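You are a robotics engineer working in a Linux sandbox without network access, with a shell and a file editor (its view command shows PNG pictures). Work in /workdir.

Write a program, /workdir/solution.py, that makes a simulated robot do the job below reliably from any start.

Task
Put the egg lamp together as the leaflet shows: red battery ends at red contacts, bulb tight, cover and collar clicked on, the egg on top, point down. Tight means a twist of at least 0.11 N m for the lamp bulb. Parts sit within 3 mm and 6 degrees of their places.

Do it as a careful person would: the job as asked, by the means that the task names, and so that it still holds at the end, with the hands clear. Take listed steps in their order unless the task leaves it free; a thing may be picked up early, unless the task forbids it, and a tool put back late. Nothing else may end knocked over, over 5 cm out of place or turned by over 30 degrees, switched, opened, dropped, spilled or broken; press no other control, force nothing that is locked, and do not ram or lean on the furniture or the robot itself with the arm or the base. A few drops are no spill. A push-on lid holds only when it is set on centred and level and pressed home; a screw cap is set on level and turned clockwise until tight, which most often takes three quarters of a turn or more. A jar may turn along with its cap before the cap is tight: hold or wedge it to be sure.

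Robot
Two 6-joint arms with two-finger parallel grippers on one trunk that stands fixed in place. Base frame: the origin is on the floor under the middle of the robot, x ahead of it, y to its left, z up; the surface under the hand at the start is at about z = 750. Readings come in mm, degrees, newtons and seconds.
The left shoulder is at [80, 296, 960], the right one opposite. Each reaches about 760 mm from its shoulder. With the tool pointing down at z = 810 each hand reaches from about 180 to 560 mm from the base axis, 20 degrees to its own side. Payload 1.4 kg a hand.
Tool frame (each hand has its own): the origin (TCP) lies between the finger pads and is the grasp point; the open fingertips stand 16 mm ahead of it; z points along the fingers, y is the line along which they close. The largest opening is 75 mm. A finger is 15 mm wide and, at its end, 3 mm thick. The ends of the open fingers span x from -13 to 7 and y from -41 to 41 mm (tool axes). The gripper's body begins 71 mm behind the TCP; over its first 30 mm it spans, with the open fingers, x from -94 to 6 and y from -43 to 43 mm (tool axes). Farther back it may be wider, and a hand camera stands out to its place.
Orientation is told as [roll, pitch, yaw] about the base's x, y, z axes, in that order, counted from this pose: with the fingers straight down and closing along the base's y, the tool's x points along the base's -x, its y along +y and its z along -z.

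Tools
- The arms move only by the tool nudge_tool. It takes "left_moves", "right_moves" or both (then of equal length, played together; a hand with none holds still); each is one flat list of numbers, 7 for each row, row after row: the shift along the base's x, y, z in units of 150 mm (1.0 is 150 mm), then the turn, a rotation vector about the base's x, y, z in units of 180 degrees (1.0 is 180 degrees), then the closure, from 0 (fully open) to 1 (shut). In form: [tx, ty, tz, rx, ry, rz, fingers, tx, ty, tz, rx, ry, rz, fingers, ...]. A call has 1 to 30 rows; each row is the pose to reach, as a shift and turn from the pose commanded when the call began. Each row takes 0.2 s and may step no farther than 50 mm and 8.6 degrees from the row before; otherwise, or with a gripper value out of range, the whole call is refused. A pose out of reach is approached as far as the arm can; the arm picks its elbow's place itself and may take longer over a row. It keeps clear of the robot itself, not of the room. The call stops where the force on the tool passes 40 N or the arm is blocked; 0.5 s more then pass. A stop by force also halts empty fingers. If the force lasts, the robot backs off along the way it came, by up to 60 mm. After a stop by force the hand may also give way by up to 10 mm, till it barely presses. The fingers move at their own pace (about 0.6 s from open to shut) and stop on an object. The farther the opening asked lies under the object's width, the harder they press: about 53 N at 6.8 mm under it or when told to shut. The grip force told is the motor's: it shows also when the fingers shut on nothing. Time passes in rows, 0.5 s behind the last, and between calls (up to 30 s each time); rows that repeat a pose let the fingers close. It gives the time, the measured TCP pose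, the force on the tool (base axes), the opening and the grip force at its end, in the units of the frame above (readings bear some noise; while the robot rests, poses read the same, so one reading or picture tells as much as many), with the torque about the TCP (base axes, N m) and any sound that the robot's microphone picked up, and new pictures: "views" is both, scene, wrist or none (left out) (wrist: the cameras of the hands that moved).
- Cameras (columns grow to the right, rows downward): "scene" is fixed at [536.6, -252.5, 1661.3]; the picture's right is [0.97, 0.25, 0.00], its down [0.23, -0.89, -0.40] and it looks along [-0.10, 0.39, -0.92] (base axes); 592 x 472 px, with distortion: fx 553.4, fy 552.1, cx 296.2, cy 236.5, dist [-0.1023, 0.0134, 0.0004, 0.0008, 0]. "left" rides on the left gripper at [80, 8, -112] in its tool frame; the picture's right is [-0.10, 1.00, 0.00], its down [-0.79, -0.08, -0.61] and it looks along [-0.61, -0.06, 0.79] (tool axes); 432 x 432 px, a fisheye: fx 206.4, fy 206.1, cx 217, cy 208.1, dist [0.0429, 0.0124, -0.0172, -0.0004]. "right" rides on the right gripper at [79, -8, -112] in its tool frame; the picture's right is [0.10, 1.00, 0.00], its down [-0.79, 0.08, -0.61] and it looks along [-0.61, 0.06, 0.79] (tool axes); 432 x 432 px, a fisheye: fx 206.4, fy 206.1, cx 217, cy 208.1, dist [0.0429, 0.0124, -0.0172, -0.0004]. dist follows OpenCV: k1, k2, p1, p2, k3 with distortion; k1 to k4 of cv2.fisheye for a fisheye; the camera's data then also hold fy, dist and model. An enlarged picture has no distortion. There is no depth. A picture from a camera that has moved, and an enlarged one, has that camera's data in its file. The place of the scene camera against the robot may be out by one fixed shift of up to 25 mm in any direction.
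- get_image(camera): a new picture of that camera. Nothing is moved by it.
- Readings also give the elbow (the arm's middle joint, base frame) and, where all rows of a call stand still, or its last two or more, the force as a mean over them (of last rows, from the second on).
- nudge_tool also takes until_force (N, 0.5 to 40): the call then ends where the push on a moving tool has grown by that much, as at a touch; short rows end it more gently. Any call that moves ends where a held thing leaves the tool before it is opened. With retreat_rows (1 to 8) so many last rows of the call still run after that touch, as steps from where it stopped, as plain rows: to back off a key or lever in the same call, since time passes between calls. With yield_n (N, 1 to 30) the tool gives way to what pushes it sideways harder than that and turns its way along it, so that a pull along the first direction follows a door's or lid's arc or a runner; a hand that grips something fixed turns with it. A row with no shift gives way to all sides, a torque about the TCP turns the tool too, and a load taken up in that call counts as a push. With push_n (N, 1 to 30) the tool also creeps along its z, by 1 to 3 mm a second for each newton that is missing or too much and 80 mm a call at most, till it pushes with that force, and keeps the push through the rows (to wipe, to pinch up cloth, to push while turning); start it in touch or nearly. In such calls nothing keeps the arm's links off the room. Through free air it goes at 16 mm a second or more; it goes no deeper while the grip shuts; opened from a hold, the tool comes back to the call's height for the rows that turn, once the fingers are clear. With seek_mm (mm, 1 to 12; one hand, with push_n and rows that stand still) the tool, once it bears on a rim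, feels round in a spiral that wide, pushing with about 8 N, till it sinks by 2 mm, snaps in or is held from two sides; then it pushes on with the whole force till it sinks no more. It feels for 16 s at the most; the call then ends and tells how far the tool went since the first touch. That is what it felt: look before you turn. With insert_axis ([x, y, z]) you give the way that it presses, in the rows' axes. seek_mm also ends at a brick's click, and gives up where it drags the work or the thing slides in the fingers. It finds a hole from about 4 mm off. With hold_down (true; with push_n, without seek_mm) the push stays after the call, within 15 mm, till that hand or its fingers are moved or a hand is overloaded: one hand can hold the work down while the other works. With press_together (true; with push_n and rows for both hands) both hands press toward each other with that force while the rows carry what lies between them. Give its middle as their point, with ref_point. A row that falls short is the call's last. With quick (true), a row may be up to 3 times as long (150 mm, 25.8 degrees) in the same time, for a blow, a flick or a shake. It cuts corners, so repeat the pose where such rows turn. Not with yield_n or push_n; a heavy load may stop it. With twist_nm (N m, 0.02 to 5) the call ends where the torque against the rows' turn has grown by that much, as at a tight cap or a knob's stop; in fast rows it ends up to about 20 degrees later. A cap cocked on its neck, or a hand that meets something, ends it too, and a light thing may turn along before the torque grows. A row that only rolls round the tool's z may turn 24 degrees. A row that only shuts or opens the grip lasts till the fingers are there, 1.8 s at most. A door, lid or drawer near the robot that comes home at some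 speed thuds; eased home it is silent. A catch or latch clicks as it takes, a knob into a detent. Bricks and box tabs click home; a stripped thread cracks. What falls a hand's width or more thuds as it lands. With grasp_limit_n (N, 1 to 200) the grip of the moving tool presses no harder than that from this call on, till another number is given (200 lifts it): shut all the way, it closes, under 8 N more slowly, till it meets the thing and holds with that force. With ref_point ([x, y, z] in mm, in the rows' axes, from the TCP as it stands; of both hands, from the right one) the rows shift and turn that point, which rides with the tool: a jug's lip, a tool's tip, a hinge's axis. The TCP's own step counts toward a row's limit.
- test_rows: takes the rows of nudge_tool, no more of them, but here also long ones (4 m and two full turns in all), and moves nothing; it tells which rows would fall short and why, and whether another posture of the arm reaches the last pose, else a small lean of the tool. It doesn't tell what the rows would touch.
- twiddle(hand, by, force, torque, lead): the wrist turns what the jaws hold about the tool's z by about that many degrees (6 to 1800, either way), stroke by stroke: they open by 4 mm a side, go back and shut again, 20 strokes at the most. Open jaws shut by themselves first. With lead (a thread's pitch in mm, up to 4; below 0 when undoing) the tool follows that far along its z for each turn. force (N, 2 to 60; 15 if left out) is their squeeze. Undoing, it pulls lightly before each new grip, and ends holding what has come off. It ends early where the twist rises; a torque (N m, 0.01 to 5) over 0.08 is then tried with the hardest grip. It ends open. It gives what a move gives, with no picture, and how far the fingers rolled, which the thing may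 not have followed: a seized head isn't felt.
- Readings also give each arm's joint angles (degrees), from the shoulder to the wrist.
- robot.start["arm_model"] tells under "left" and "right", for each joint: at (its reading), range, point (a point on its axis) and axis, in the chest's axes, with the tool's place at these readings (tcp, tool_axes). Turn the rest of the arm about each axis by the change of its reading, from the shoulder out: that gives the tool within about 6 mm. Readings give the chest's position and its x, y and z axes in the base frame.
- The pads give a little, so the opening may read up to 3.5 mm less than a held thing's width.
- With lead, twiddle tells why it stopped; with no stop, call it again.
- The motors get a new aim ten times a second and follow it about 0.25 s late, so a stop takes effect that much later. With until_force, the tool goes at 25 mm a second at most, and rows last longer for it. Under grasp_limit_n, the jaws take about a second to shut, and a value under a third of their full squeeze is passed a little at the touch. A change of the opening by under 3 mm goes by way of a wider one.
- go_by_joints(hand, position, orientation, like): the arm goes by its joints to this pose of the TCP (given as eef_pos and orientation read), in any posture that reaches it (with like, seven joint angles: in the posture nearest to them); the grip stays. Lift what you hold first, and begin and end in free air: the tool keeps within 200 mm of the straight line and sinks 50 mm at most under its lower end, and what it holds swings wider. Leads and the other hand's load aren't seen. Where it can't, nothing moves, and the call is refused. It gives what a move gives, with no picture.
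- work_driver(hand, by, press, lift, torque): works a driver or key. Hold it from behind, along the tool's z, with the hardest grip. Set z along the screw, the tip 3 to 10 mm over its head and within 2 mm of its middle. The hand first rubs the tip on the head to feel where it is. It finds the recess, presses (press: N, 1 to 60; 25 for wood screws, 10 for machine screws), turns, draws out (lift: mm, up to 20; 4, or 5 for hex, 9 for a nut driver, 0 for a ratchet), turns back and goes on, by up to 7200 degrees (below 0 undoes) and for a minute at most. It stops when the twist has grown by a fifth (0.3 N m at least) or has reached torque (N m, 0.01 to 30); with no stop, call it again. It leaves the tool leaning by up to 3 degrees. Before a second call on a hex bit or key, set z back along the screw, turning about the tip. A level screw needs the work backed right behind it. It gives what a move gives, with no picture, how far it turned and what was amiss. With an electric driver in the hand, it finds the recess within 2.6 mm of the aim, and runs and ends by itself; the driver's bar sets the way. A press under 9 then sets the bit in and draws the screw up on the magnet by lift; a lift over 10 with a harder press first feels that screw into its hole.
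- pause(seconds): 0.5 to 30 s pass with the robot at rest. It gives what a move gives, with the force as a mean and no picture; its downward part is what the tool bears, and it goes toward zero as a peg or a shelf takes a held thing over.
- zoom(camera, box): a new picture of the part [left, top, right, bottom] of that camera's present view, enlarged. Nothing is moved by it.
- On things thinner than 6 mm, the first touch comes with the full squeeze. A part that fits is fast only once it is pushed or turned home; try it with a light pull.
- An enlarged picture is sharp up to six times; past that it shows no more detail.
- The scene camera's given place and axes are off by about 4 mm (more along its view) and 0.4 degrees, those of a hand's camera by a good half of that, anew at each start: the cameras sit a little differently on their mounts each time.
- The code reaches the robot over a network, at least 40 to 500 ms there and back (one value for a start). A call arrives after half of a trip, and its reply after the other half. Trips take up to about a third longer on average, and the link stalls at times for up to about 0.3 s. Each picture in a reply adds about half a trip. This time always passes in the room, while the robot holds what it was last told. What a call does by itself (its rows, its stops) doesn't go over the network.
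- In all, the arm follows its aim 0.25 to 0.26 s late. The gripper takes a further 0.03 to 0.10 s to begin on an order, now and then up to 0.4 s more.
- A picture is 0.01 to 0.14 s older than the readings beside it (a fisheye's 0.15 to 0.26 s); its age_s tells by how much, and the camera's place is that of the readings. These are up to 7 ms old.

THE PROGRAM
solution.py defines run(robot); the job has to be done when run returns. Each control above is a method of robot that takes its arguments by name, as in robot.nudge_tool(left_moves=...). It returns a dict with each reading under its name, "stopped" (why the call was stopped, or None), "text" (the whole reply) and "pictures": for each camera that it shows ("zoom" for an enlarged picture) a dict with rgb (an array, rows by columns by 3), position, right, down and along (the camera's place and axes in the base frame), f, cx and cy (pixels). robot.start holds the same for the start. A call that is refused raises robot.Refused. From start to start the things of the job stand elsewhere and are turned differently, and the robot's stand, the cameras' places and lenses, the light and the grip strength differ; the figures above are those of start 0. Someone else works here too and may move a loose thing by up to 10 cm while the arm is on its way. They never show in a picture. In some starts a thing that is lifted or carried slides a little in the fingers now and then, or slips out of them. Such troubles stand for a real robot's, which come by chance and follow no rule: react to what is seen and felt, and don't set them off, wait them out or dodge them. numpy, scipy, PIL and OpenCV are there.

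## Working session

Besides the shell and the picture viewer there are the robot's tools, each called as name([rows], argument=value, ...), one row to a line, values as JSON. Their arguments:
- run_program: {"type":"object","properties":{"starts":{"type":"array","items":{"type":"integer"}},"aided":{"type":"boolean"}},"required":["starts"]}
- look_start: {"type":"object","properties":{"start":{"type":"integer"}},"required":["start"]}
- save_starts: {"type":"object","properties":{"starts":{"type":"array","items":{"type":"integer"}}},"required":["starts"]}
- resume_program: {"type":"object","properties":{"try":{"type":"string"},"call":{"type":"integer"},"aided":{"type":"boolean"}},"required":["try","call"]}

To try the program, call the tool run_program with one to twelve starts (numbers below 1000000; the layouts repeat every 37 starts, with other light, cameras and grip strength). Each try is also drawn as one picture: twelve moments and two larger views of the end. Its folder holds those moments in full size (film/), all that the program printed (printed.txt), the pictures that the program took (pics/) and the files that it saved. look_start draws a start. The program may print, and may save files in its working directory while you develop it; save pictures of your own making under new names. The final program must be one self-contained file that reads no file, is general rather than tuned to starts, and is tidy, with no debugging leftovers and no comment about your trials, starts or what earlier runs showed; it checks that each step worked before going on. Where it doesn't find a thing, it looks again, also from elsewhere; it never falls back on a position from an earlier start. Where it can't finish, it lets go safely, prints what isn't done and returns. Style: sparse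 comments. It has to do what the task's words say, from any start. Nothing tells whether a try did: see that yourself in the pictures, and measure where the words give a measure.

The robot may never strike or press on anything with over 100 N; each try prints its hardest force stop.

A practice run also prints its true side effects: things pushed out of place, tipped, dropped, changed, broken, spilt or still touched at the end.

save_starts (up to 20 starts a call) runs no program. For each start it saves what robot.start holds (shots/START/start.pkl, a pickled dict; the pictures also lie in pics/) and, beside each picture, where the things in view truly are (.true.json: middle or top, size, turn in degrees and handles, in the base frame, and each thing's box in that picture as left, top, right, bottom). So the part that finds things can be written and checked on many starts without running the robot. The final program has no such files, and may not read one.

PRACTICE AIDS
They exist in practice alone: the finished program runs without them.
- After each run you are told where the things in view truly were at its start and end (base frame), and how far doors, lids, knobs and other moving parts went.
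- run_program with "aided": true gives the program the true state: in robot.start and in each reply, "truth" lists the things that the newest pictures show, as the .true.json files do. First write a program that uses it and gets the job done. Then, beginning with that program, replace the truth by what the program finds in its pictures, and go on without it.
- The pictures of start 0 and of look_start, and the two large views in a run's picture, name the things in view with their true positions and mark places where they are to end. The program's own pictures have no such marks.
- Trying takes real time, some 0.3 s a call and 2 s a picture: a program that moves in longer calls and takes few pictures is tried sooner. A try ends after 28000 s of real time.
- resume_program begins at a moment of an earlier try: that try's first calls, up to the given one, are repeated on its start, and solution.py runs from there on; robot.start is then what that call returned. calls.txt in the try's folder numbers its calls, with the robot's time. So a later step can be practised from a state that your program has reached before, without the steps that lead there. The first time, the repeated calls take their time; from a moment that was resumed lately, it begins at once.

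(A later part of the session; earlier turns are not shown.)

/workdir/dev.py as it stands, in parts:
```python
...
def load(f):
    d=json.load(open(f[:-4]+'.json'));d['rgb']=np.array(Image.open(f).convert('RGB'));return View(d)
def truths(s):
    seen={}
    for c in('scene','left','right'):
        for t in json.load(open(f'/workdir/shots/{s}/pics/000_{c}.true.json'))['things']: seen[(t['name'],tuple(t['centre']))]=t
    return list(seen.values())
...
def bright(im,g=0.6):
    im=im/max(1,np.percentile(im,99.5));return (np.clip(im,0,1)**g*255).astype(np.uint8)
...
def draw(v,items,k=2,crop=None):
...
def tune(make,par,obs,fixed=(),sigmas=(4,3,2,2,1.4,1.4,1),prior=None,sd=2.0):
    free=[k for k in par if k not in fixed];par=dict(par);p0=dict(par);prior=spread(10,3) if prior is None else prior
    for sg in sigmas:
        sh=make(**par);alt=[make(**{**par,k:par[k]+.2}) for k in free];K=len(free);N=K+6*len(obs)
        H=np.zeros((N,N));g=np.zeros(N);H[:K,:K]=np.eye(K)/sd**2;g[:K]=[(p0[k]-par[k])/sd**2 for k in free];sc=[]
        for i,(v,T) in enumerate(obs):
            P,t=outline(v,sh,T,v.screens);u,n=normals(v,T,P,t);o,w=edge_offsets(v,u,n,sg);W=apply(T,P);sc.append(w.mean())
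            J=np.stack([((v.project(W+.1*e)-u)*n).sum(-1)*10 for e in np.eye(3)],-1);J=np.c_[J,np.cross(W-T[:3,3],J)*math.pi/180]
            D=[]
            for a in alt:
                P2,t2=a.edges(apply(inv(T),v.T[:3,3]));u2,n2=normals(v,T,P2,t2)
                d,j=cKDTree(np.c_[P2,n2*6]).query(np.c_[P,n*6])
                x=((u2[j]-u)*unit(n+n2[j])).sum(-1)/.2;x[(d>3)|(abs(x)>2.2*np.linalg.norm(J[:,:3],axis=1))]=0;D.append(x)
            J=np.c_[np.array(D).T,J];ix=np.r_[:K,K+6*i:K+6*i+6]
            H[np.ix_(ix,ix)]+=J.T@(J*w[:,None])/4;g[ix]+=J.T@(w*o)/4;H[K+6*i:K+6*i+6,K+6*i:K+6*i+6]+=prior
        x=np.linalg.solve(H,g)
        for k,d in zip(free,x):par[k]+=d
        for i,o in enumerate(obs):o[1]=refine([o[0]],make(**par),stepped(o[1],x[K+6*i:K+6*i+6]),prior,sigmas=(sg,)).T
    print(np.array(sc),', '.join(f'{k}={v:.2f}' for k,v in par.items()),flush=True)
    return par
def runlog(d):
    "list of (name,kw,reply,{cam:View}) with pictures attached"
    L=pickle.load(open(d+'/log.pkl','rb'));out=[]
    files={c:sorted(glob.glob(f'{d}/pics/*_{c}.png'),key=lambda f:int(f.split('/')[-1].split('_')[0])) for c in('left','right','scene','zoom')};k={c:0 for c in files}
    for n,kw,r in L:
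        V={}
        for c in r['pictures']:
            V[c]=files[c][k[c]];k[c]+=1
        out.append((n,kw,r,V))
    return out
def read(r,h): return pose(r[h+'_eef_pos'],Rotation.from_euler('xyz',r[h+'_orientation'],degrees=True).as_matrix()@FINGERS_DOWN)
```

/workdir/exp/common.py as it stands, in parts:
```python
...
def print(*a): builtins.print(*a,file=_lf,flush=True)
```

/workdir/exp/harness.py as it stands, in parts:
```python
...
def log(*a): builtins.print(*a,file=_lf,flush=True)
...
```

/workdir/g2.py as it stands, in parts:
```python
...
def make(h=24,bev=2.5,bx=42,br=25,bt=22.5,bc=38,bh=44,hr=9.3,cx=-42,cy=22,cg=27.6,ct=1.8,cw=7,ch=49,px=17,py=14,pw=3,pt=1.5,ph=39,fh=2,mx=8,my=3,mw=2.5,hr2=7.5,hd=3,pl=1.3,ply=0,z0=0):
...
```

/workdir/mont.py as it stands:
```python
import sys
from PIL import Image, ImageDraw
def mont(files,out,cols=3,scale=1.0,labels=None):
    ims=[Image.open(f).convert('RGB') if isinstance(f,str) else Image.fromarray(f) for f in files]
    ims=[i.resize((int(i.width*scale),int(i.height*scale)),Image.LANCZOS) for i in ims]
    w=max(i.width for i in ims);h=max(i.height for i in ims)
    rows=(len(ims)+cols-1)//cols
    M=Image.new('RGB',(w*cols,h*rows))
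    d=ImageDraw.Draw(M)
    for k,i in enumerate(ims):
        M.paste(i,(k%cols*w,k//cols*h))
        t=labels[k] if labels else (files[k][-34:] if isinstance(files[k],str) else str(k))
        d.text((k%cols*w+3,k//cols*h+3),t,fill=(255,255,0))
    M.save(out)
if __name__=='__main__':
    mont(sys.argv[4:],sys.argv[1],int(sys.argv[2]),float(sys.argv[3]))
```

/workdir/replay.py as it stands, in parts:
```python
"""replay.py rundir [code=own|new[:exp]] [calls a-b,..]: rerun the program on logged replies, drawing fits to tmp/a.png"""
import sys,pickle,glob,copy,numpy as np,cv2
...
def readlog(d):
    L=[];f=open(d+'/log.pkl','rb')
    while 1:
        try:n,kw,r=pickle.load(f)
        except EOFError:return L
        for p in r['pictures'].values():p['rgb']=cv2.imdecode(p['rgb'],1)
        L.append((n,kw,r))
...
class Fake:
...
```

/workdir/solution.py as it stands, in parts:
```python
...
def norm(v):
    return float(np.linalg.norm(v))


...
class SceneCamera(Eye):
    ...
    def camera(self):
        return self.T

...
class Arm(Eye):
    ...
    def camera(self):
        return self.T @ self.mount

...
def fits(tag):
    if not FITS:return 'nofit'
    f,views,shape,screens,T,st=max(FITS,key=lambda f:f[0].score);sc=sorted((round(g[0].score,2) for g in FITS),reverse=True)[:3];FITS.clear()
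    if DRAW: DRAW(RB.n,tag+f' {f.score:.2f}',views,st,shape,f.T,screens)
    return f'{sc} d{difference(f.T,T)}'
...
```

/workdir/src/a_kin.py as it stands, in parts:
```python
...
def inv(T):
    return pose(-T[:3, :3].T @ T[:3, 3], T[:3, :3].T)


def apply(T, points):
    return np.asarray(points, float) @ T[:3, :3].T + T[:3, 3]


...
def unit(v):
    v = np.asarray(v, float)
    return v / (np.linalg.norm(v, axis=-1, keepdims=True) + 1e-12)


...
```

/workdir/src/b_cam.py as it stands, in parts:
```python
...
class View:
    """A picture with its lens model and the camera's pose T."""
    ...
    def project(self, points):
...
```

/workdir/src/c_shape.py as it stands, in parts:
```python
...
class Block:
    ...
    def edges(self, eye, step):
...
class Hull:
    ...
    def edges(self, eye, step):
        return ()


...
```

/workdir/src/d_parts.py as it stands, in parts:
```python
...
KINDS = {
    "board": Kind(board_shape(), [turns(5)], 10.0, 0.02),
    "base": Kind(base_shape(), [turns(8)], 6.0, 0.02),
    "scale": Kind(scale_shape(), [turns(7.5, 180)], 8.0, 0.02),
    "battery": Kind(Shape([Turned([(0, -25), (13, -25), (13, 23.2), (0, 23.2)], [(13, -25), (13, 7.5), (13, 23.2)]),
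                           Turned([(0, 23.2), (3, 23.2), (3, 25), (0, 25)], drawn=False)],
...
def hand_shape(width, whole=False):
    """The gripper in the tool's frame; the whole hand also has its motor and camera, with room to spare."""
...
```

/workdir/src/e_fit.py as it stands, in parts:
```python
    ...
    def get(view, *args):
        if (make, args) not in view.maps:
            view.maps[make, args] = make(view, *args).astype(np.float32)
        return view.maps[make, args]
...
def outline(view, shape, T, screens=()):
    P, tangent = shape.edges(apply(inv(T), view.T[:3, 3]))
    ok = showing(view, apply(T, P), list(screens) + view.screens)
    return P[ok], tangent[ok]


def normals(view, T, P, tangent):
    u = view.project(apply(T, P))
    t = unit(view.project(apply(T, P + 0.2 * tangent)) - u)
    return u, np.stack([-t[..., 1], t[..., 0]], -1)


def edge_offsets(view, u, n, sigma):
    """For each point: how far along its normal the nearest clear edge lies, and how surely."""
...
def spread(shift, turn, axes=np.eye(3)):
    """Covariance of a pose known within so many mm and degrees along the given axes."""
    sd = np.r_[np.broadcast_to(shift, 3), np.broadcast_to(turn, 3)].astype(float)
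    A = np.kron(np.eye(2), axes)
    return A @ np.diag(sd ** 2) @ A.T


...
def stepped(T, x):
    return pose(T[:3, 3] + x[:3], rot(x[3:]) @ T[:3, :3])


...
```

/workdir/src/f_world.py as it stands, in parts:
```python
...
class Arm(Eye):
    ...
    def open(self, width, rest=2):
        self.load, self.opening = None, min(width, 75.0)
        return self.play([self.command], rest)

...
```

run_program(starts=[0,1,2,12], aided=true)

```text
start 0: the program ran to its end; ended at 119 s after 31 calls; force stops 1, the hardest at 42 N; side effects: candler base is still touched; picture: runs/009_start0/film.png
truly, at the start (base frame, mm): egg lamp base middle [619.0, -14.0, 774.0], turned 12.0 degrees; battery middle [261.0, 97.0, 774.0], turned -43.0 degrees; battery middle [302.0, 141.0, 774.0], turned -43.0 degrees; lamp chimney middle [482.0, 169.0, 797.0], turned 32.0 degrees; lens middle [406.0, 205.0, 769.0], turned -117.0 degrees; white duck egg middle [365.0, -34.0, 789.0], turned 70.0 degrees; battery cover middle [325.0, 260.0, 781.0], turned -49.0 degrees; lamp bulb middle [355.0, 58.0, 784.0], turned 56.0 degrees; rubber collar middle [455.0, 70.0, 769.0], turned -43.0 degrees; lamp parts board middle [400.0, 128.0, 765.0], turned -43.0 degrees; egg lamp leaflet middle [723.0, 276.0, 883.0], turned -48.0 degrees
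truly, at the end (base frame, mm): egg lamp base middle [619.0, -14.0, 774.0], turned 12.0 degrees; battery middle [261.0, 97.0, 774.0], turned -43.0 degrees; battery middle [302.0, 141.0, 774.0], turned -43.0 degrees; lamp chimney middle [482.0, 169.0, 797.0], turned 32.0 degrees; lens middle [406.0, 205.0, 769.0], turned -117.0 degrees; white duck egg middle [365.0, -34.0, 789.0], turned 70.0 degrees; battery cover middle [325.0, 260.0, 781.0], turned -49.0 degrees; lamp bulb middle [355.0, 58.0, 784.0], turned 56.0 degrees; rubber collar middle [455.0, 70.0, 769.0], turned -43.0 degrees; kitchen scale middle [707.0, -240.0, 759.0], turned -45.0 degrees; lamp parts board middle [400.0, 128.0, 765.0], turned -43.0 degrees; timer dial middle [834.0, 14.0, 798.0], turned to 0.0 degrees (shut 0.0, open 355.0); kitchen timer middle [834.0, 14.0, 767.0], turned -45.0 degrees; egg lamp leaflet middle [723.0, 276.0, 883.0], turned -48.0 degrees; wide aluminium pot middle [116.0, 804.0, 838.0], turned -45.0 degrees
truly, parts that move: kitchen scale tare button slides from 0 (shut) to 2 (open) mm: -0 at the start, -0 to -0 on the way, -0 at the end; timer dial turns from 0 (shut) to 355 (open) degrees: 0 at the start, 0 to 0 on the way, 0 at the end
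t=4)
    ~~~~~~~~~~^^^^^^^^^^^^^^^^^^^
  File "solution.py", line 920, in slide
    return self.play([self.reading_for(self.joints_for(T)) for T in poses[1:]], **options)
           ~~~~~~~~~^^^^^^^^^^^^^^^^^^^^^^^^^^^^^^^^^^^^^^^^^^^^^^^^^^^^^^^^^^^^^^^^^^^^^^
  File "solution.py", line 1640, in f
    r=old(*a,**k);after(r,*a,**k);return r
  File "solution.py", line 907, in play
    raise Trouble(reply["stopped"])
<run_path>.Trouble: stopped in row 5 (right hand): the force on the tool passed its limit at 42 N (the readings are from after the stop); the commanded pose is now the measured one

start 1: the program ran to its end; ended at 695 s after 327 calls; force stops 0; side effects: none; picture: runs/009_start1/film.png
truly, at the start (base frame, mm): egg lamp base middle [642.0, -62.0, 774.0], turned -142.0 degrees; battery middle [262.0, 91.0, 774.0], turned -46.0 degrees; battery middle [305.0, 133.0, 774.0], turned -46.0 degrees; lamp chimney middle [471.0, 209.0, 797.0], turned -40.0 degrees; lens middle [390.0, 56.0, 769.0], turned 121.0 degrees; white duck egg middle [352.0, -34.0, 789.0], turned 100.0 degrees; battery cover middle [396.0, 268.0, 784.0], turned -156.0 degrees; lamp bulb middle [326.0, 35.0, 784.0], turned -46.0 degrees; rubber collar middle [502.0, 114.0, 769.0], turned 169.0 degrees; lamp parts board middle [402.0, 116.0, 765.0], turned -46.0 degrees; egg lamp leaflet middle [689.0, 287.0, 883.0], turned -41.0 degrees
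truly, at the end (base frame, mm): egg lamp base middle [483.0, -111.0, 774.0], turned -134.0 degrees; battery middle [495.0, -67.0, 793.0], turned -135.0 degrees; battery middle [527.0, -95.0, 793.0], turned 46.0 degrees; lamp chimney middle [454.0, -142.0, 817.0], turned -83.0 degrees; lens middle [454.0, -143.0, 862.0], turned 75.0 degrees; white duck egg middle [352.0, -34.0, 789.0], turned 100.0 degrees; battery cover middle [452.0, -28.0, 800.0], turned -135.0 degrees; lamp bulb middle [454.0, -142.0, 808.0], turned 174.0 degrees; rubber collar middle [502.0, 114.0, 769.0], turned 169.0 degrees; lamp parts board middle [402.0, 116.0, 765.0], turned -46.0 degrees; kitchen scale middle [707.0, -240.0, 759.0], turned -45.0 degrees; kitchen scale tare button middle [685.0, -340.0, 769.0], slid to -0.0 (shut 0.0, open 2.0); partly peeled egg middle [158.0, 807.0, 884.0], turned 32.0 degrees; boiled egg middle [185.0, 817.0, 848.0], turned 152.0 degrees; wide aluminium pot middle [115.0, 805.0, 838.0], turned -45.0 degrees; boiled egg middle [32.0, 777.0, 850.0], turned 30.0 degrees
truly, parts that move: timer dial turns from 0 (shut) to 355 (open) degrees: 0 at the start, 0 to 0 on the way, 0 at the end; kitchen scale tare button slides from 0 (shut) to 2 (open) mm: -0 at the start, -0 to -0 on the way, -0 at the end
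Traceback (most recent call last):
  File "solution.py", line 1693, in run
    try: (globals().get('experiment') or _run)(rb)
         ~~~~~~~~~~~~~~~~~~~~~~~~~~~~~~~~~~~~~^^^^
  File "solution.py", line 1720, in experiment
    j.mount(part,home);checkpoint(j,part.name)
    ~~~~~~~^^^^^^^^^^^
  File "solution.py", line 1601, in mount
    self.check(arm, part)
    ~~~~~~~~~~^^^^^^^^^^^
  File "solution.py", line 1640, in f
    r=old(*a,**k);after(r,*a,**k);return r
  File "solution.py", line 1593, in check
    raise Lost(part)
<run_path>.Lost: the lens is not where it was

start 2: the program ran to its end; ended at 796 s after 386 calls; force stops 0; side effects: candler egg on the floor; picture: runs/009_start2/film.png
truly, at the start (base frame, mm): egg lamp base middle [540.0, -84.0, 774.0], turned 56.0 degrees; battery middle [269.0, 98.0, 774.0], turned -44.0 degrees; battery middle [311.0, 141.0, 774.0], turned -44.0 degrees; lamp chimney middle [405.0, 287.0, 797.0], turned -91.0 degrees; lens middle [458.0, 163.0, 769.0], turned 112.0 degrees; white duck egg middle [383.0, -56.0, 789.0], turned 161.0 degrees; battery cover middle [319.0, 224.0, 783.0], turned -129.0 degrees; lamp bulb middle [372.0, 28.0, 784.0], turned 149.0 degrees; rubber collar middle [471.0, 48.0, 769.0], turned 115.0 degrees; lamp parts board middle [408.0, 127.0, 765.0], turned -44.0 degrees
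truly, at the end (base frame, mm): egg lamp base middle [482.0, -122.0, 774.0], turned 115.0 degrees; battery middle [480.0, -168.0, 793.0], turned -65.0 degrees; battery middle [520.0, -151.0, 793.0], turned 115.0 degrees; lamp chimney middle [465.0, -84.0, 817.0], turned -146.0 degrees; lens middle [466.0, -84.0, 856.0], turned 58.0 degrees; white duck egg middle [229.0, -432.0, 22.0], turned 91.0 degrees; battery cover middle [500.0, -160.0, 804.0], turned -64.0 degrees; lamp bulb middle [464.0, -84.0, 808.0], turned 20.0 degrees; rubber collar middle [462.0, -86.0, 873.0], turned 94.0 degrees; lamp parts board middle [408.0, 127.0, 765.0], turned -44.0 degrees; kitchen scale middle [742.0, -205.0, 759.0], turned -45.0 degrees; wide aluminium pot middle [151.0, 840.0, 838.0], turned -45.0 degrees; kitchen scale tare button middle [721.0, -305.0, 769.0], slid to -0.0 (shut 0.0, open 2.0)
truly, parts that move: kitchen scale tare button slides from 0 (shut) to 2 (open) mm: -0 at the start, -0 to -0 on the way, -0 at the end; timer dial turns from 0 (shut) to 355 (open) degrees: 0 at the start, 0 to 0 on the way, 0 at the end
       ~~~~~~~~~~~~~~~~~~~~~~~~~~~~~~~~~~~~~^^^^
  File "solution.py", line 1720, in experiment
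    j.mount(part,home);checkpoint(j,part.name)
    ~~~~~~~^^^^^^^^^^^
  File "solution.py", line 1596, in mount
    arm = self.fetch(part, home)
  File "solution.py", line 1578, in fetch
    self.pick(part, direct)
    ~~~~~~~~~^^^^^^^^^^^^^^
  File "solution.py", line 1387, in pick
    self.take(arm, thing, transfer.grip, transfer.pick)
    ~~~~~~~~~^^^^^^^^^^^^^^^^^^^^^^^^^^^^^^^^^^^^^^^^^^
  File "solution.py", line 1363, in take
    raise Lost(thing)
<run_path>.Lost: the egg is not where it was

start 12: the program ran to its end; ended at 118 s after 30 calls; force stops 1, the hardest at 42 N; side effects: candler base is still touched; picture: runs/009_start12/film.png
truly, at the start (base frame, mm): egg lamp base middle [708.0, -8.0, 774.0], turned 34.0 degrees; battery middle [356.0, 108.0, 774.0], turned -45.0 degrees; battery middle [398.0, 150.0, 774.0], turned -45.0 degrees; lamp chimney middle [583.0, 147.0, 797.0], turned -50.0 degrees; lens middle [484.0, 117.0, 769.0], turned -45.0 degrees; white duck egg middle [525.0, 1.0, 789.0], turned -124.0 degrees; battery cover middle [346.0, 309.0, 776.0], turned 124.0 degrees; lamp bulb middle [438.0, 67.0, 784.0], turned -10.0 degrees; rubber collar middle [548.0, 74.0, 769.0], turned -45.0 degrees; lamp parts board middle [495.0, 134.0, 765.0], turned -45.0 degrees
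truly, at the end (base frame, mm): egg lamp base middle [708.0, -8.0, 774.0], turned 34.0 degrees; battery middle [356.0, 108.0, 774.0], turned -45.0 degrees; battery middle [398.0, 150.0, 774.0], turned -45.0 degrees; lamp chimney middle [583.0, 147.0, 797.0], turned -50.0 degrees; lens middle [484.0, 117.0, 769.0], turned -45.0 degrees; white duck egg middle [525.0, 1.0, 789.0], turned -124.0 degrees; battery cover middle [346.0, 309.0, 776.0], turned 124.0 degrees; lamp bulb middle [438.0, 67.0, 784.0], turned -10.0 degrees; rubber collar middle [548.0, 74.0, 769.0], turned -45.0 degrees; lamp parts board middle [495.0, 134.0, 765.0], turned -45.0 degrees; kitchen scale middle [813.0, -205.0, 759.0], turned -45.0 degrees; boiled egg middle [236.0, 725.0, 851.0], turned -171.0 degrees; boiled egg middle [290.0, 742.0, 847.0], turned 60.0 degrees; timer dial middle [940.0, 49.0, 798.0], turned to 0.0 degrees (shut 0.0, open 355.0); kitchen timer middle [940.0, 49.0, 767.0], turned -45.0 degrees; boiled egg middle [217.0, 763.0, 857.0], turned -151.0 degrees
truly, parts that move: timer dial turns from 0 (shut) to 355 (open) degrees: 0 at the start, 0 to 0 on the way, 0 at the end
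t=4)
    ~~~~~~~~~~^^^^^^^^^^^^^^^^^^^
  File "solution.py", line 920, in slide
    return self.play([self.reading_for(self.joints_for(T)) for T in poses[1:]], **options)
           ~~~~~~~~~^^^^^^^^^^^^^^^^^^^^^^^^^^^^^^^^^^^^^^^^^^^^^^^^^^^^^^^^^^^^^^^^^^^^^^
  File "solution.py", line 1640, in f
    r=old(*a,**k);after(r,*a,**k);return r
  File "solution.py", line 907, in play
    raise Trouble(reply["stopped"])
<run_path>.Trouble: stopped in row 5 (right hand): the force on the tool passed its limit at 42 N (the readings are from after the stop); the commanded pose is now the measured one
```

```bash
cd /workdir; for s in 0 12; do grep -A12 "CHECKPOINT survey" runs/009_start$s/out.txt | cut -c1-200 | grep -v "File\|\^\^\|Traceback\|try:"; done; grep -E "SET|CHECK|transfer|way|click|sound" runs/009_start2/out.txt | cut -c1-250
```

```text
CHECKPOINT survey 24
   way 5.1 (array([ 453.4, -155.6]), 12, 132)
   way 5.1 (array([ 453.4, -155.6]), 12, 132)
25 t110/219 r 15 at [540.7 -74.1 820.2] q [ 24  59  56  43  86 -13] lag [ 0.7 -1.   0.8 -0.4  0.2  0.4] F [-1.7 -0.8 -0.1] w 21.3 0.2  
   26 sight right base True [0.75, 0.64] d[ 2.5  0.6 -3.9 -0.3  0.3  0.3] |err [4.6 2.  0.5] tilt 0.0 true [619.0, -14.0, 774.0] t0 y12.0
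27 t113/224 r 2 at [544.8 -71.5 817.1] q [ 24  61  53  44  86 -13] lag [ 1.   0.4  0.3 -0.1  0.2  0.4] F [-2.2 -1.   0.4] w 21.3 0.1  
28 t115/228 r 5 at [545.1 -69.6 809.5] q [ 24  64  47  48  86 -12] lag [-9.2 -4.6 14.9 -0.7  1.9  0.4] F [-10.4  -7.   23.6] w 21.1 0.1  
   29 sight right base True [0.74, 0.74, 0.62] d[-1.2  1.7 -4.  -0.2  0.3  0.1] |err [4.2 4.4 0.5] tilt 0.0 true [619.0, -14.0, 774.0] t0 y12.0
30 t118/233 r 1 at [545.4 -68.7 811.7] q [ 24  64  47  48  86 -12] lag [-8.4 -5.8 17.1 -0.6  1.8  0.4] F [-11.2  -8.7  26.9] w 21.1 0.0  
CHECKPOINT survey 24
   way 26.5 (array([ 563.1, -130.4]), 35, 140)
   way 24.1 (array([ 553.1, -120.4]), 35, 140)
25 t109/199 r 18 at [610.3 -13.5 818.7] q [27 65 48 28 91  2] lag [ 0.   0.   2.1 -0.3  0.2  0.3] F [-1.3 -0.3  1.2] w 21.0 0.1  
   26 sight right base True [0.74, 0.74, 0.74] d[ 0.7 -1.3  1.   0.3  0.1  0. ] |err [ 1.8 -1.4  0.5] tilt 0.0 true [708.0, -8.0, 774.0] t0 y34.0
27 t113/206 r 6 at [616.  -12.  807.5] q [26 73 33 38 91  2] lag [-12.1  -5.   13.   -1.6   2.8   0.1] F [-16.8  -6.6  25.3] w 20.9 0.1  
   28 sight right base False [0.72, 0.72, 0.6] d[-0.9 -0.7 -5.6  0.2  0.5  0. ] |err [ 1.8 -1.4  0.5] tilt 0.0 true [708.0, -8.0, 774.0] t0 y34.0
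29 t116/211 r 1 at [616.1 -12.1 807.7] q [26 73 33 38 91  2] lag [-12.   -5.   13.3  -1.6   2.8   0.1] F [-15.6  -6.3  24.8] w 20.9 0.1  
CHECKPOINT survey 24
   way 5.9 (array([ 474.9, -139.5]), 55, 130)
   way 5.5 (array([ 474.9, -139.5]), 55, 130)
   way 4.9 (array([ 474.6, -139.7]), 115, 130)
   way 4.6 (array([ 474.6, -139.7]), 115, 130)
CHECKPOINT base 40
   transfer battery 1.43 ('right', 26, np.float64(0.92), 'lean', 100, 44)
   72 SET battery high 1.8 at [-42.   21.3  41.4] want [-42.3  22.1  39.6]
   76 CHECK battery None [-41.3  21.4  40.2] [-57.3   0.1   0.3] TRUE [([-40.8, 21.3, 43.0], 11, -180.0), ([310.6, 43.8, 24.0], 11, -159.0)]
CHECKPOINT battery 76
   transfer battery 2.69 ('right', 26, np.float64(1.11), 'lean', 70, 44)
   102 SET battery high 1.0 at [-42.6 -22.3  40.6] want [-42.3 -22.1  39.6]
   105 CHECK battery None [-43.3 -22.1  40.2] [57.3  0.1 -0.2] TRUE [([-40.8, 21.3, 43.0], 11, -180.0), ([-42.3, -22.2, 43.0], 11, 0.0)]
CHECKPOINT battery 105
   transfer cover 6.78 ('right', 40.6, np.float64(3.13), 'lean', 40, 59)
   transfer cover 0.57 ('left', 11.6, np.float64(0.25), 'lean', 10, 30)
   transfer cover 0.63 ('right', 11.6, np.float64(0.31), 'lean', 20, 30)
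   transfer cover 0.55 ('left', 11.6, np.float64(0.25), 'lean', 10, 30)
   transfer cover 0.63 ('right', 11.6, np.float64(0.31), 'lean', 20, 30)
   transfer cover 0.28 ('left', 11.6, np.float64(0.27), 'lean', 10, 30)
   transfer cover 1.28 ('right', 40.6, np.float64(0.31), 'lean', 20, 59)
   transfer cover 0.44 ('left', 11.6, np.float64(0.25), 'lean', 10, 30)
   transfer cover 1.97 ('right', 11.6, np.float64(1.65), 'lean', 20, 30)
   130 SET cover high 0.4 at [-45.7 -44.3  34.4] want [-45. -45.  34.]
   transfer cover 0.62 ('right', 11.6, np.float64(0.3), 'lean', 20, 30)
   153 SET cover high -0.2 at [-42.4   1.1  51.8] want [-42.3   0.   52. ]
   156 CHECK cover None [-42.7   1.3  52.9] [ 0.   0.3 57.3] TRUE [([-42.0, -0.3, 54.0], 0, -180.0)]
CHECKPOINT cover 156
   164 CHECK cover None [-42.5   0.7  52.7] [-0.3  0.1 57.3] TRUE [([-42.0, -0.3, 54.0], 0, -180.0)]
   172 CHECK cover None [-42.5   0.7  52.6] [-0.3  0.1 57.3] TRUE [([-42.0, -0.3, 54.0], 0, -180.0)]
   transfer bulb 0.0 ('right', 30, np.float64(0.0), 'lean', 10, 48)
   197 SET bulb high 1.3 at [42.3 -0.3 63.3] want [42.  0. 62.]
   201 CHECK bulb None [42.   0.9 62.2] [-0.1  0.4 57.3] TRUE [([42.0, 0.3, 64.0], 0, 22.0)]
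CHECKPOINT bulb 201
   219 CHECK bulb None [42.6  0.1 60.2] [-1.  -0.4 57.3] TRUE [([42.0, 0.3, 63.0], 0, 172.0)]
   239 CHECK bulb None [42.6  0.  58.5] [-0.7 -0.3 57.3] TRUE [([42.0, 0.3, 61.0], 0, -38.0)]
   259 CHECK bulb None [42.8 -0.  57. ] [-0.6 -0.3 57.3] TRUE [([42.0, 0.3, 60.0], 0, 113.0)]
   279 CHECK bulb None [42.8  0.  55.4] [-0.6 -0.3 57.3] TRUE [([42.0, 0.3, 58.0], 0, -95.0)]
   transfer chimney 2.28 ('left', 54, np.float64(1.05), 'lean', 30, 72)
   307 SET chimney high 2.8 at [42.2 -0.3 67.8] want [42.  0. 65.]
   311 CHECK chimney None [40.3 -0.1 66.3] [ 0.1  0.  57.3] TRUE [([41.6, -0.7, 67.0], 0, 98.0)]
CHECKPOINT chimney 311
   transfer lens 2.79 ('left', 47, np.float64(1.28), 'lean', 30, 65)
   327 SET lens high 1.0 at [ 39.6  -0.5 105. ] want [ 42.   0. 104.]
   331 CHECK lens None [ 39.    0.2 104. ] [ 0.6  0.1 57.3] TRUE [([42.0, 0.3, 106.0], 0, -58.0)]
CHECKPOINT lens 331
   transfer collar 1.28 ('right', 56, np.float64(0.97), 'lean', 20, 74)
   364 SET collar high 5.0 at [ 39.9   1.1 120. ] want [ 42.   0. 115.]
   368 CHECK collar None [ 41.    7.9 123.4] [ 0.5  7.7 56.8] TRUE [([41.9, 7.0, 124.0], 18, -21.0)]
CHECKPOINT collar 368
   376 CHECK collar None [ 39.9   6.1 123.2] [-0.1 16.2 55. ] TRUE [([40.5, 6.5, 124.0], 18, -20.0)]
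   384 CHECK collar None [ 40.3   2.7 121.9] [-1.1 14.  55.6] TRUE [([41.1, 2.9, 123.0], 14, -21.0)]
   transfer egg 0.99 ('right', 45, np.float64(0.56), 'lean', 20, 63)
    self.take(arm, thing, transfer.grip, transfer.pick)
```

View /workdir/runs/009_start2/film.png

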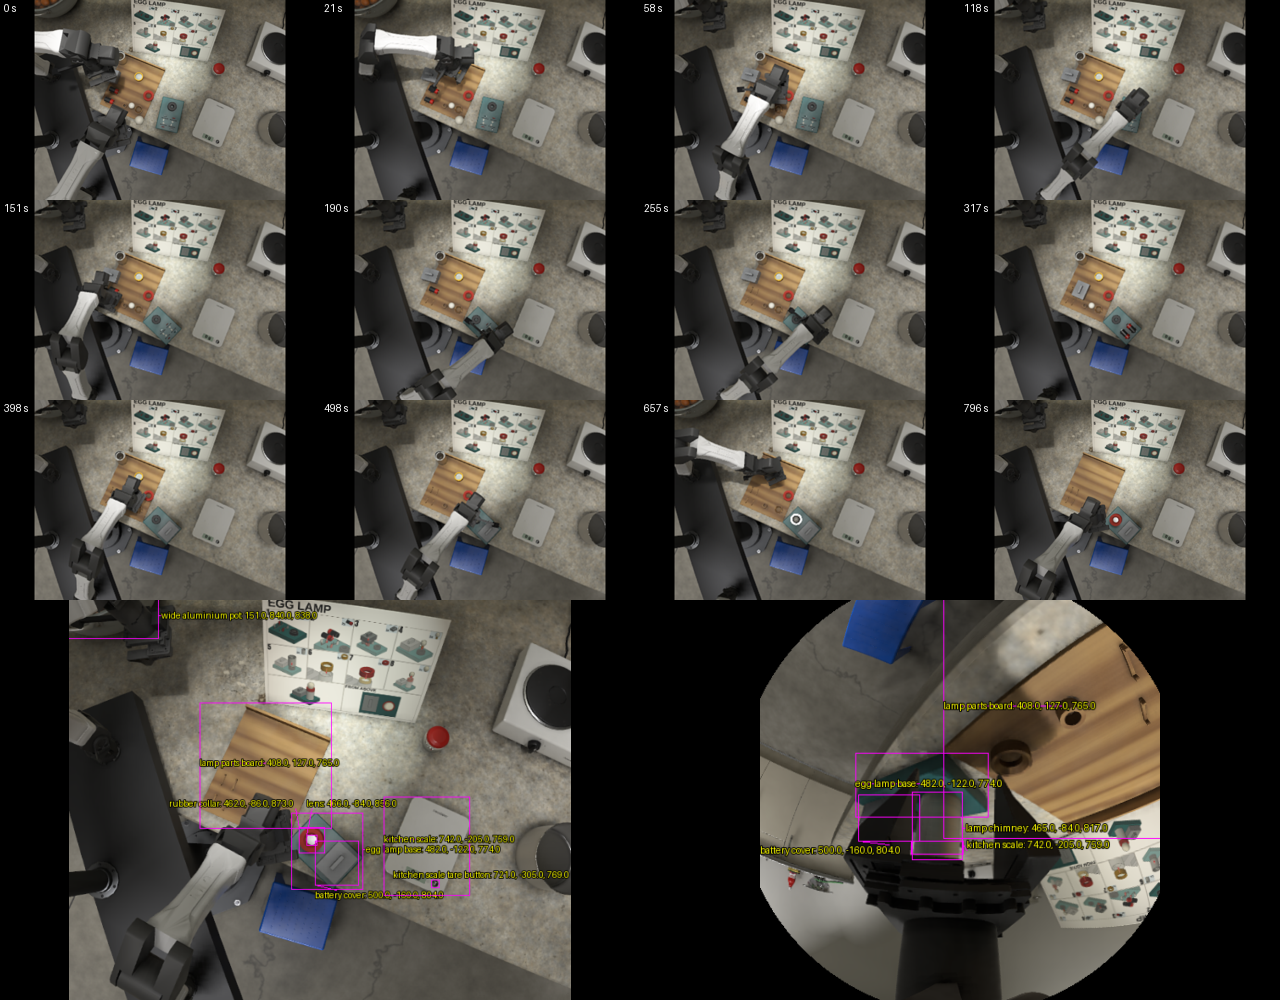

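```bash
cd /workdir && cat > show.py <<'E'
"""show.py cols scale run:call ...  -> tmp/a.png"""
import sys
from dev import *
from replay import readlog
ims=[];C={}
for a in sys.argv[3:]:
    d,i=a.split(':');d='runs/'+d.replace('_','_start')
    C[d]=C.get(d) or readlog(d);i=int(i)
    while not C[d][i][2]['pictures']:i+=1
    ims.append(bright(list(C[d][i][2]['pictures'].values())[0]['rgb']))
mont(ims,'tmp/a.png',int(sys.argv[1]),float(sys.argv[2]),sys.argv[3:])
E
cat > track.py <<'E'
"""track.py run name: true places of a thing whenever they change"""
import sys,pickle
f=open('runs/'+sys.argv[1].replace('_','_start')+'/log.pkl','rb');last={};i=0
while 1:
    try:n,kw,r=pickle.load(f)
    except EOFError:break
    for name in sys.argv[2:]:
        t=[([int(c) for c in t['centre']],int(t['yaw']),t['tilt']) for t in r.get('truth') or [] if t['name'].endswith(name)]
        if t and r['pictures'] and t!=last.get(name):print(i,name,*t,end='; ');last[name]=t
    i+=1
print()
E
python3 track.py 009_2 "duck egg" base; sed -n '/CHECKPOINT survey/,/^4[5-9] /p' runs/009_start2/out.txt | cut -c1-170 | grep -v sight; python3 show.py 4 0.9 009_0:26 009_0:29 009_12:26 009_12:28
```

```text
0 duck egg ([383, -56, 789], 161, 0); 0 base ([540, -84, 774], 56, 0); 35 duck egg ([229, -432, 22], 91, 76); 35 base ([482, -122, 774], 115, 0); 
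CHECKPOINT survey 24
   way 5.9 (array([ 474.9, -139.5]), 55, 130)
   way 5.5 (array([ 474.9, -139.5]), 55, 130)
25 t112/228 r 15 at [535.1 -71.2 824.7] q [27 59 52 45 93 -6] lag [ 0.9 -1.9  1.6 -0.3 -0.   0.3] F [-2.8 -1.5 -0.3] w 64.9 0.0  
27 t114/232 r 1 at [536.2 -69.2 821.7] q [27 60 52 46 93 -6] lag [ 0.4  0.1  1.4 -0.1 -0.1  0.4] F [-1.1 -0.3 -0.2] w 64.9 0.0  
28 t116/236 r 6 at [545.2 -63.  796.4] q [28 66 46 46 93 -6] lag [-1.1  1.4  0.9 -0.2  0.2  0.4] F [-2.8 -1.7  0.3] w 64.9 0.0  
30 t118/239 r 1 at [545.7 -64.1 794.7] q [28 66 45 46 93 -5] lag [-0.6  0.5 -0.5 -0.2  0.4  0.1] F [-3.3 -1.4 -0.3] w 46.7 60.4 {'grasp_limit_n': 200} 
31 t123/251 r 20 at [ 449.8 -103.1  795.1] q [ 24  48  78  49  66 -82] lag [ 1.1  9.5 -0.8  2.1  0.3 -0.9] F [2.1 4.5 0.5] w 45.4 53.6  
32 t125/254 r 3 at [ 449.6 -101.   794.9] q [ 24  49  78  49  66 -82] lag [-0.2  2.1 -0.2  0.3  0.2  0.1] F [ 0.   0.5 -0.7] w 45.4 54.1  heard: thud, thud
33 t126/257 r 1 at [ 450.  -101.7  795.1] q [ 24  48  78  49  66 -82] lag [0.2 1.4 0.  0.4 0.1 0. ] F [-0.2 -0.9 -0.5] w 65.2 0.1  
34 t129/260 r 6 at [ 451.7 -117.2  818.8] q [ 22  46  77  53  66 -83] lag [-0.3 -0.9 -2.4  0.1  0.2 -0.2] F [-0.6  0.2 -0.7] w 65.2 0.2  
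36 t134/268 r 20 at [ 481.3 -132.4  915.5] q [21 55 38 80 92 20] lag [-0.   1.   0.4  0.3  0.   0.1] F [ 0.1 -0.5  0.7] w 65.2 0.0  
38 t139/275 r 14 at [ 464.3 -108.5  913.5] q [ 29  53  42  78  93 -31] lag [-0.1 -0.2 -1.5  0.   0.4 -0.3] F [ 1.9  1.1 -0.1] w 65.2 0.1  
   40 search base True [0.57, 0.39, 0.35] d[-1.5 -1.9  0.9 -0.1 -0.1  2.8] |err [ 0.7 -0.4  0.5] tilt 0.0 true [482.0, -122.0, 774.0] t0 y115.0
   way 4.9 (array([ 474.6, -139.7]), 115, 130)
   way 4.6 (array([ 474.6, -139.7]), 115, 130)
CHECKPOINT base 40
red {1: np.float32(-4.664737), -1: np.float32(5.8614893)}
   transfer battery 1.43 ('right', 26, np.float64(0.92), 'lean', 100, 44)
41 t152/297 r 18 at [249.4  92.5 811.9] q [ 62  50  71  64 102  98] lag [-1.3 -0.4 -0.9 -0.3  0.3  0.3] F [-0.1  1.8 -1.4] w 44.2 0.0  
43 t154/302 r 6 at [252.7  89.8 786.7] q [ 61  51  74  59 102  98] lag [ 1.2 -0.4  1.2 -0.1  0.1 -0.3] F [-1.4 -1.   0.9] w 44.2 0.0  
45 t157/306 r 2 at [255.6  87.7 783.7] q [ 60  51  75  58 102  97] lag [ 0.8 -0.1  1.  -0.2 -0.1 -0.2] F [0.3 0.2 0.1] w 44.2 0.1  
```

View /workdir/tmp/a.png

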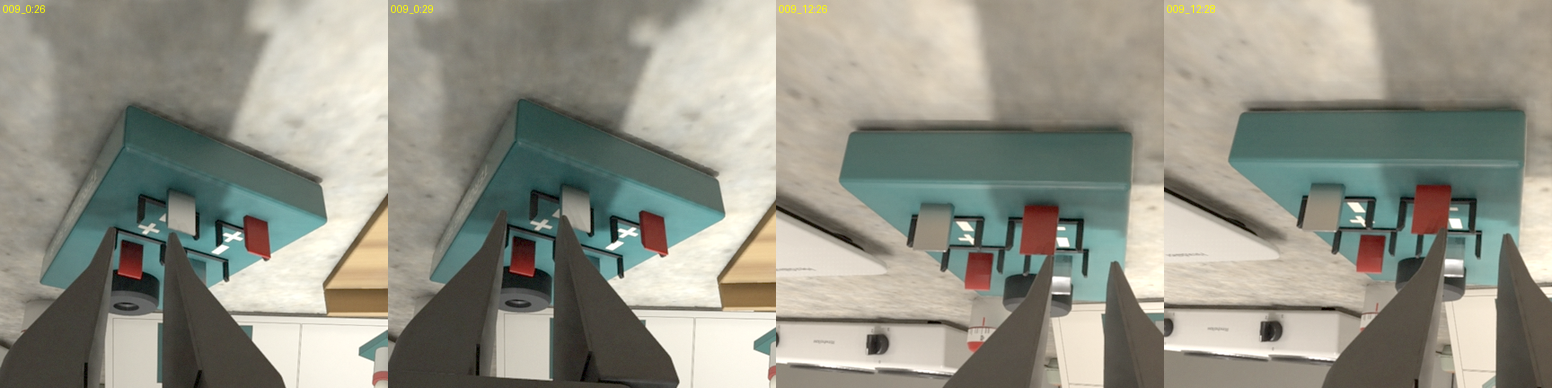

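```bash
cd /workdir && python3 - <<'E'
from dev import *
for t in truths(0): print(t['name'],t['size'],end='; ')
E
cat > tmp/q3.py <<'E'
import sys;sys.path.insert(0,'/workdir')
from replay import *
d=sys.argv[1];OUT=[]
def DRAW(n,t,views,st,shape,T,screens):
    if len(views)==1 and t.split()[0] in('sight','load'):
        names={id(k.shape):n for n,k in G['KINDS'].items()};J=G['RB'].job
        arm=min((J.left,J.right),key=lambda a:np.linalg.norm(a.camera()[:3,3]-st[0][0][:3,3]))
        OUT.append(dict(n=n,tag=t,name=names[id(shape)],T=T,cam=st[0][0],hand=(arm.width,st[0][1][0][1]) if st[0][1] else None,arm=arm.name,screens=[(names[id(s)],X) for s,X in screens]))
G=dict(OUT='/dev/null',DRAW=DRAW);exec(open(d+'/solution.py').read(),G)
try:G['run'](Fake(readlog(d),9999))
except Done as e:print('stopped',e)
pickle.dump(OUT,open(d+'/fits.pkl','wb'));print(len(OUT))
E
export OMP_NUM_THREADS=1; (for s in 1 0; do python3 tmp/q3.py runs/009_start$s | tail -1; done & for s in 2 12; do python3 tmp/q3.py runs/009_start$s | tail -1; done; wait)
```

```text
egg lamp base [170.0, 115.0, 49.0]; battery [50.0, 26.0, 26.0]; battery [50.0, 26.0, 26.0]; lamp chimney [54.0, 54.0, 78.0]; lens [47.0, 47.0, 22.0]; white duck egg [45.0, 45.0, 62.0]; battery cover [67.0, 87.0, 52.0]; lamp bulb [30.0, 30.0, 53.0]; rubber collar [56.0, 56.0, 22.0]; lamp parts board [250.0, 310.0, 30.0]; egg lamp leaflet [420.0, 193.0, 265.0]; 128
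153
23
23
```

```bash
cd /workdir && cat > tune.py <<'E'
from dev import *
from replay import readlog
def observations(d,name,kind=None):
    d='runs/'+d.replace('_','_start');L=readlog(d);out=[]
    F=[];f=open(d+'/fits.pkl','rb')
    while 1:
        try:x=pickle.load(f)
        except EOFError:break
        F+=x if isinstance(x,list) else [x]
    for f in F:
        if f['name']==name and 'zoom' in L[f['n']][2]['pictures'] and (kind is None or f['tag'].startswith(kind)):
            v=View(L[f['n']][2]['pictures']['zoom']);v.T=f['cam'];v.tag=f"{d[-2:]}:{f['n']}{f['tag'][0]}";v.truth=L[f['n']][2].get('truth');v.fit=f
            v.screens=[(hand_shape(round(f['hand'][0])),f['hand'][1])]+[(KINDS[n].shape,T) for n,T in f['screens']];out.append([v,f['T']])
    return out
def tune(make,par,obs,fixed=(),sigmas=(4,3,2,2,1.4,1.4,1),sd=2.0):
    free=[k for k in par if k not in fixed];par=dict(par);p0=dict(par);doubt=spread(10,4)
    for sg in sigmas:
        sh=make(**par);alt=[make(**{**par,k:par[k]+.2}) for k in free];K=len(free);N=K+6*len(obs)
        H=np.zeros((N,N));g=np.zeros(N);H[:K,:K]=np.eye(K)/sd**2;g[:K]=[(p0[k]-par[k])/sd**2 for k in free];sc=[]
        for i,(v,T) in enumerate(obs):
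            P,t=outline(v,sh,T);u,n=normals(v,T,P,t);o,w=edge_offsets(v,u,n,sg);W=apply(T,P);sc.append(w.mean())
            J=np.stack([((v.project(W+.1*e)-u)*n).sum(-1)*10 for e in np.eye(3)],-1);J=np.c_[J,np.cross(W-T[:3,3],J)*math.pi/180]
            D=[]
            for a in alt:
                P2,t2=a.edges(apply(inv(T),v.T[:3,3]));u2,n2=normals(v,T,P2,t2)
                d,j=cKDTree(np.c_[P2,n2*6]).query(np.c_[P,n*6])
                x=((u2[j]-u)*unit(n+n2[j])).sum(-1)/.2;x[(d>3)|(abs(x)>2.2*np.linalg.norm(J[:,:3],axis=1))]=0;D.append(x)
            J=np.c_[np.array(D).T,J];ix=np.r_[:K,K+6*i:K+6*i+6]
            H[np.ix_(ix,ix)]+=J.T@(J*w[:,None])/4;g[ix]+=J.T@(w*o)/4;H[K+6*i:K+6*i+6,K+6*i:K+6*i+6]+=np.linalg.inv(doubt)
        x=np.linalg.solve(H,g)
        for k,d in zip(free,x):par[k]+=d
        for i,o in enumerate(obs):o[1]=stepped(o[1],x[K+6*i:K+6*i+6])
    print(np.mean(sc).round(3),', '.join(f'{k}={v:.2f}' for k,v in par.items()),flush=True)
    return par
def sheet(obs,sh,cols=4,crop=390,k=2): mont([draw(v,[(sh,T)],k,crop) for v,T in obs],'tmp/a.png',cols,1,[v.tag for v,T in obs])
E
cat > tmp/q4.py <<'E'
import sys;sys.path.insert(0,'/workdir')
from tune import *
O=observations('009_2','base');print([v.tag for v,T in O])
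obs=observations('009_0','base')[:1]+observations('009_12','base')[:1]+O[:1]+[o for o in O if o[0].tag in('t2:306s','t2:304s')][-1:]
sheet(obs,KINDS['base'].shape,2,700,3)
E
python3 tmp/q4.py
```

```text
['t2:9s', 't2:9s', 't2:9s', 't2:20s', 't2:20s', 't2:20s', 't2:26s', 't2:29s', 't2:52s', 't2:56s', 't2:60s', 't2:64s', 't2:68s', 't2:76s', 't2:88s', 't2:92s', 't2:96s', 't2:98s', 't2:100s', 't2:105s', 't2:148s', 't2:152s', 't2:156s', 't2:164s', 't2:172s', 't2:186s', 't2:189s', 't2:193s', 't2:196s', 't2:201s', 't2:219s', 't2:239s', 't2:259s', 't2:279s', 't2:293s', 't2:297s', 't2:299s', 't2:301s', 't2:303s', 't2:311s', 't2:322s', 't2:326s', 't2:331s', 't2:346s', 't2:348s', 't2:352s', 't2:356s', 't2:360s', 't2:368s', 't2:376s', 't2:384s']
```

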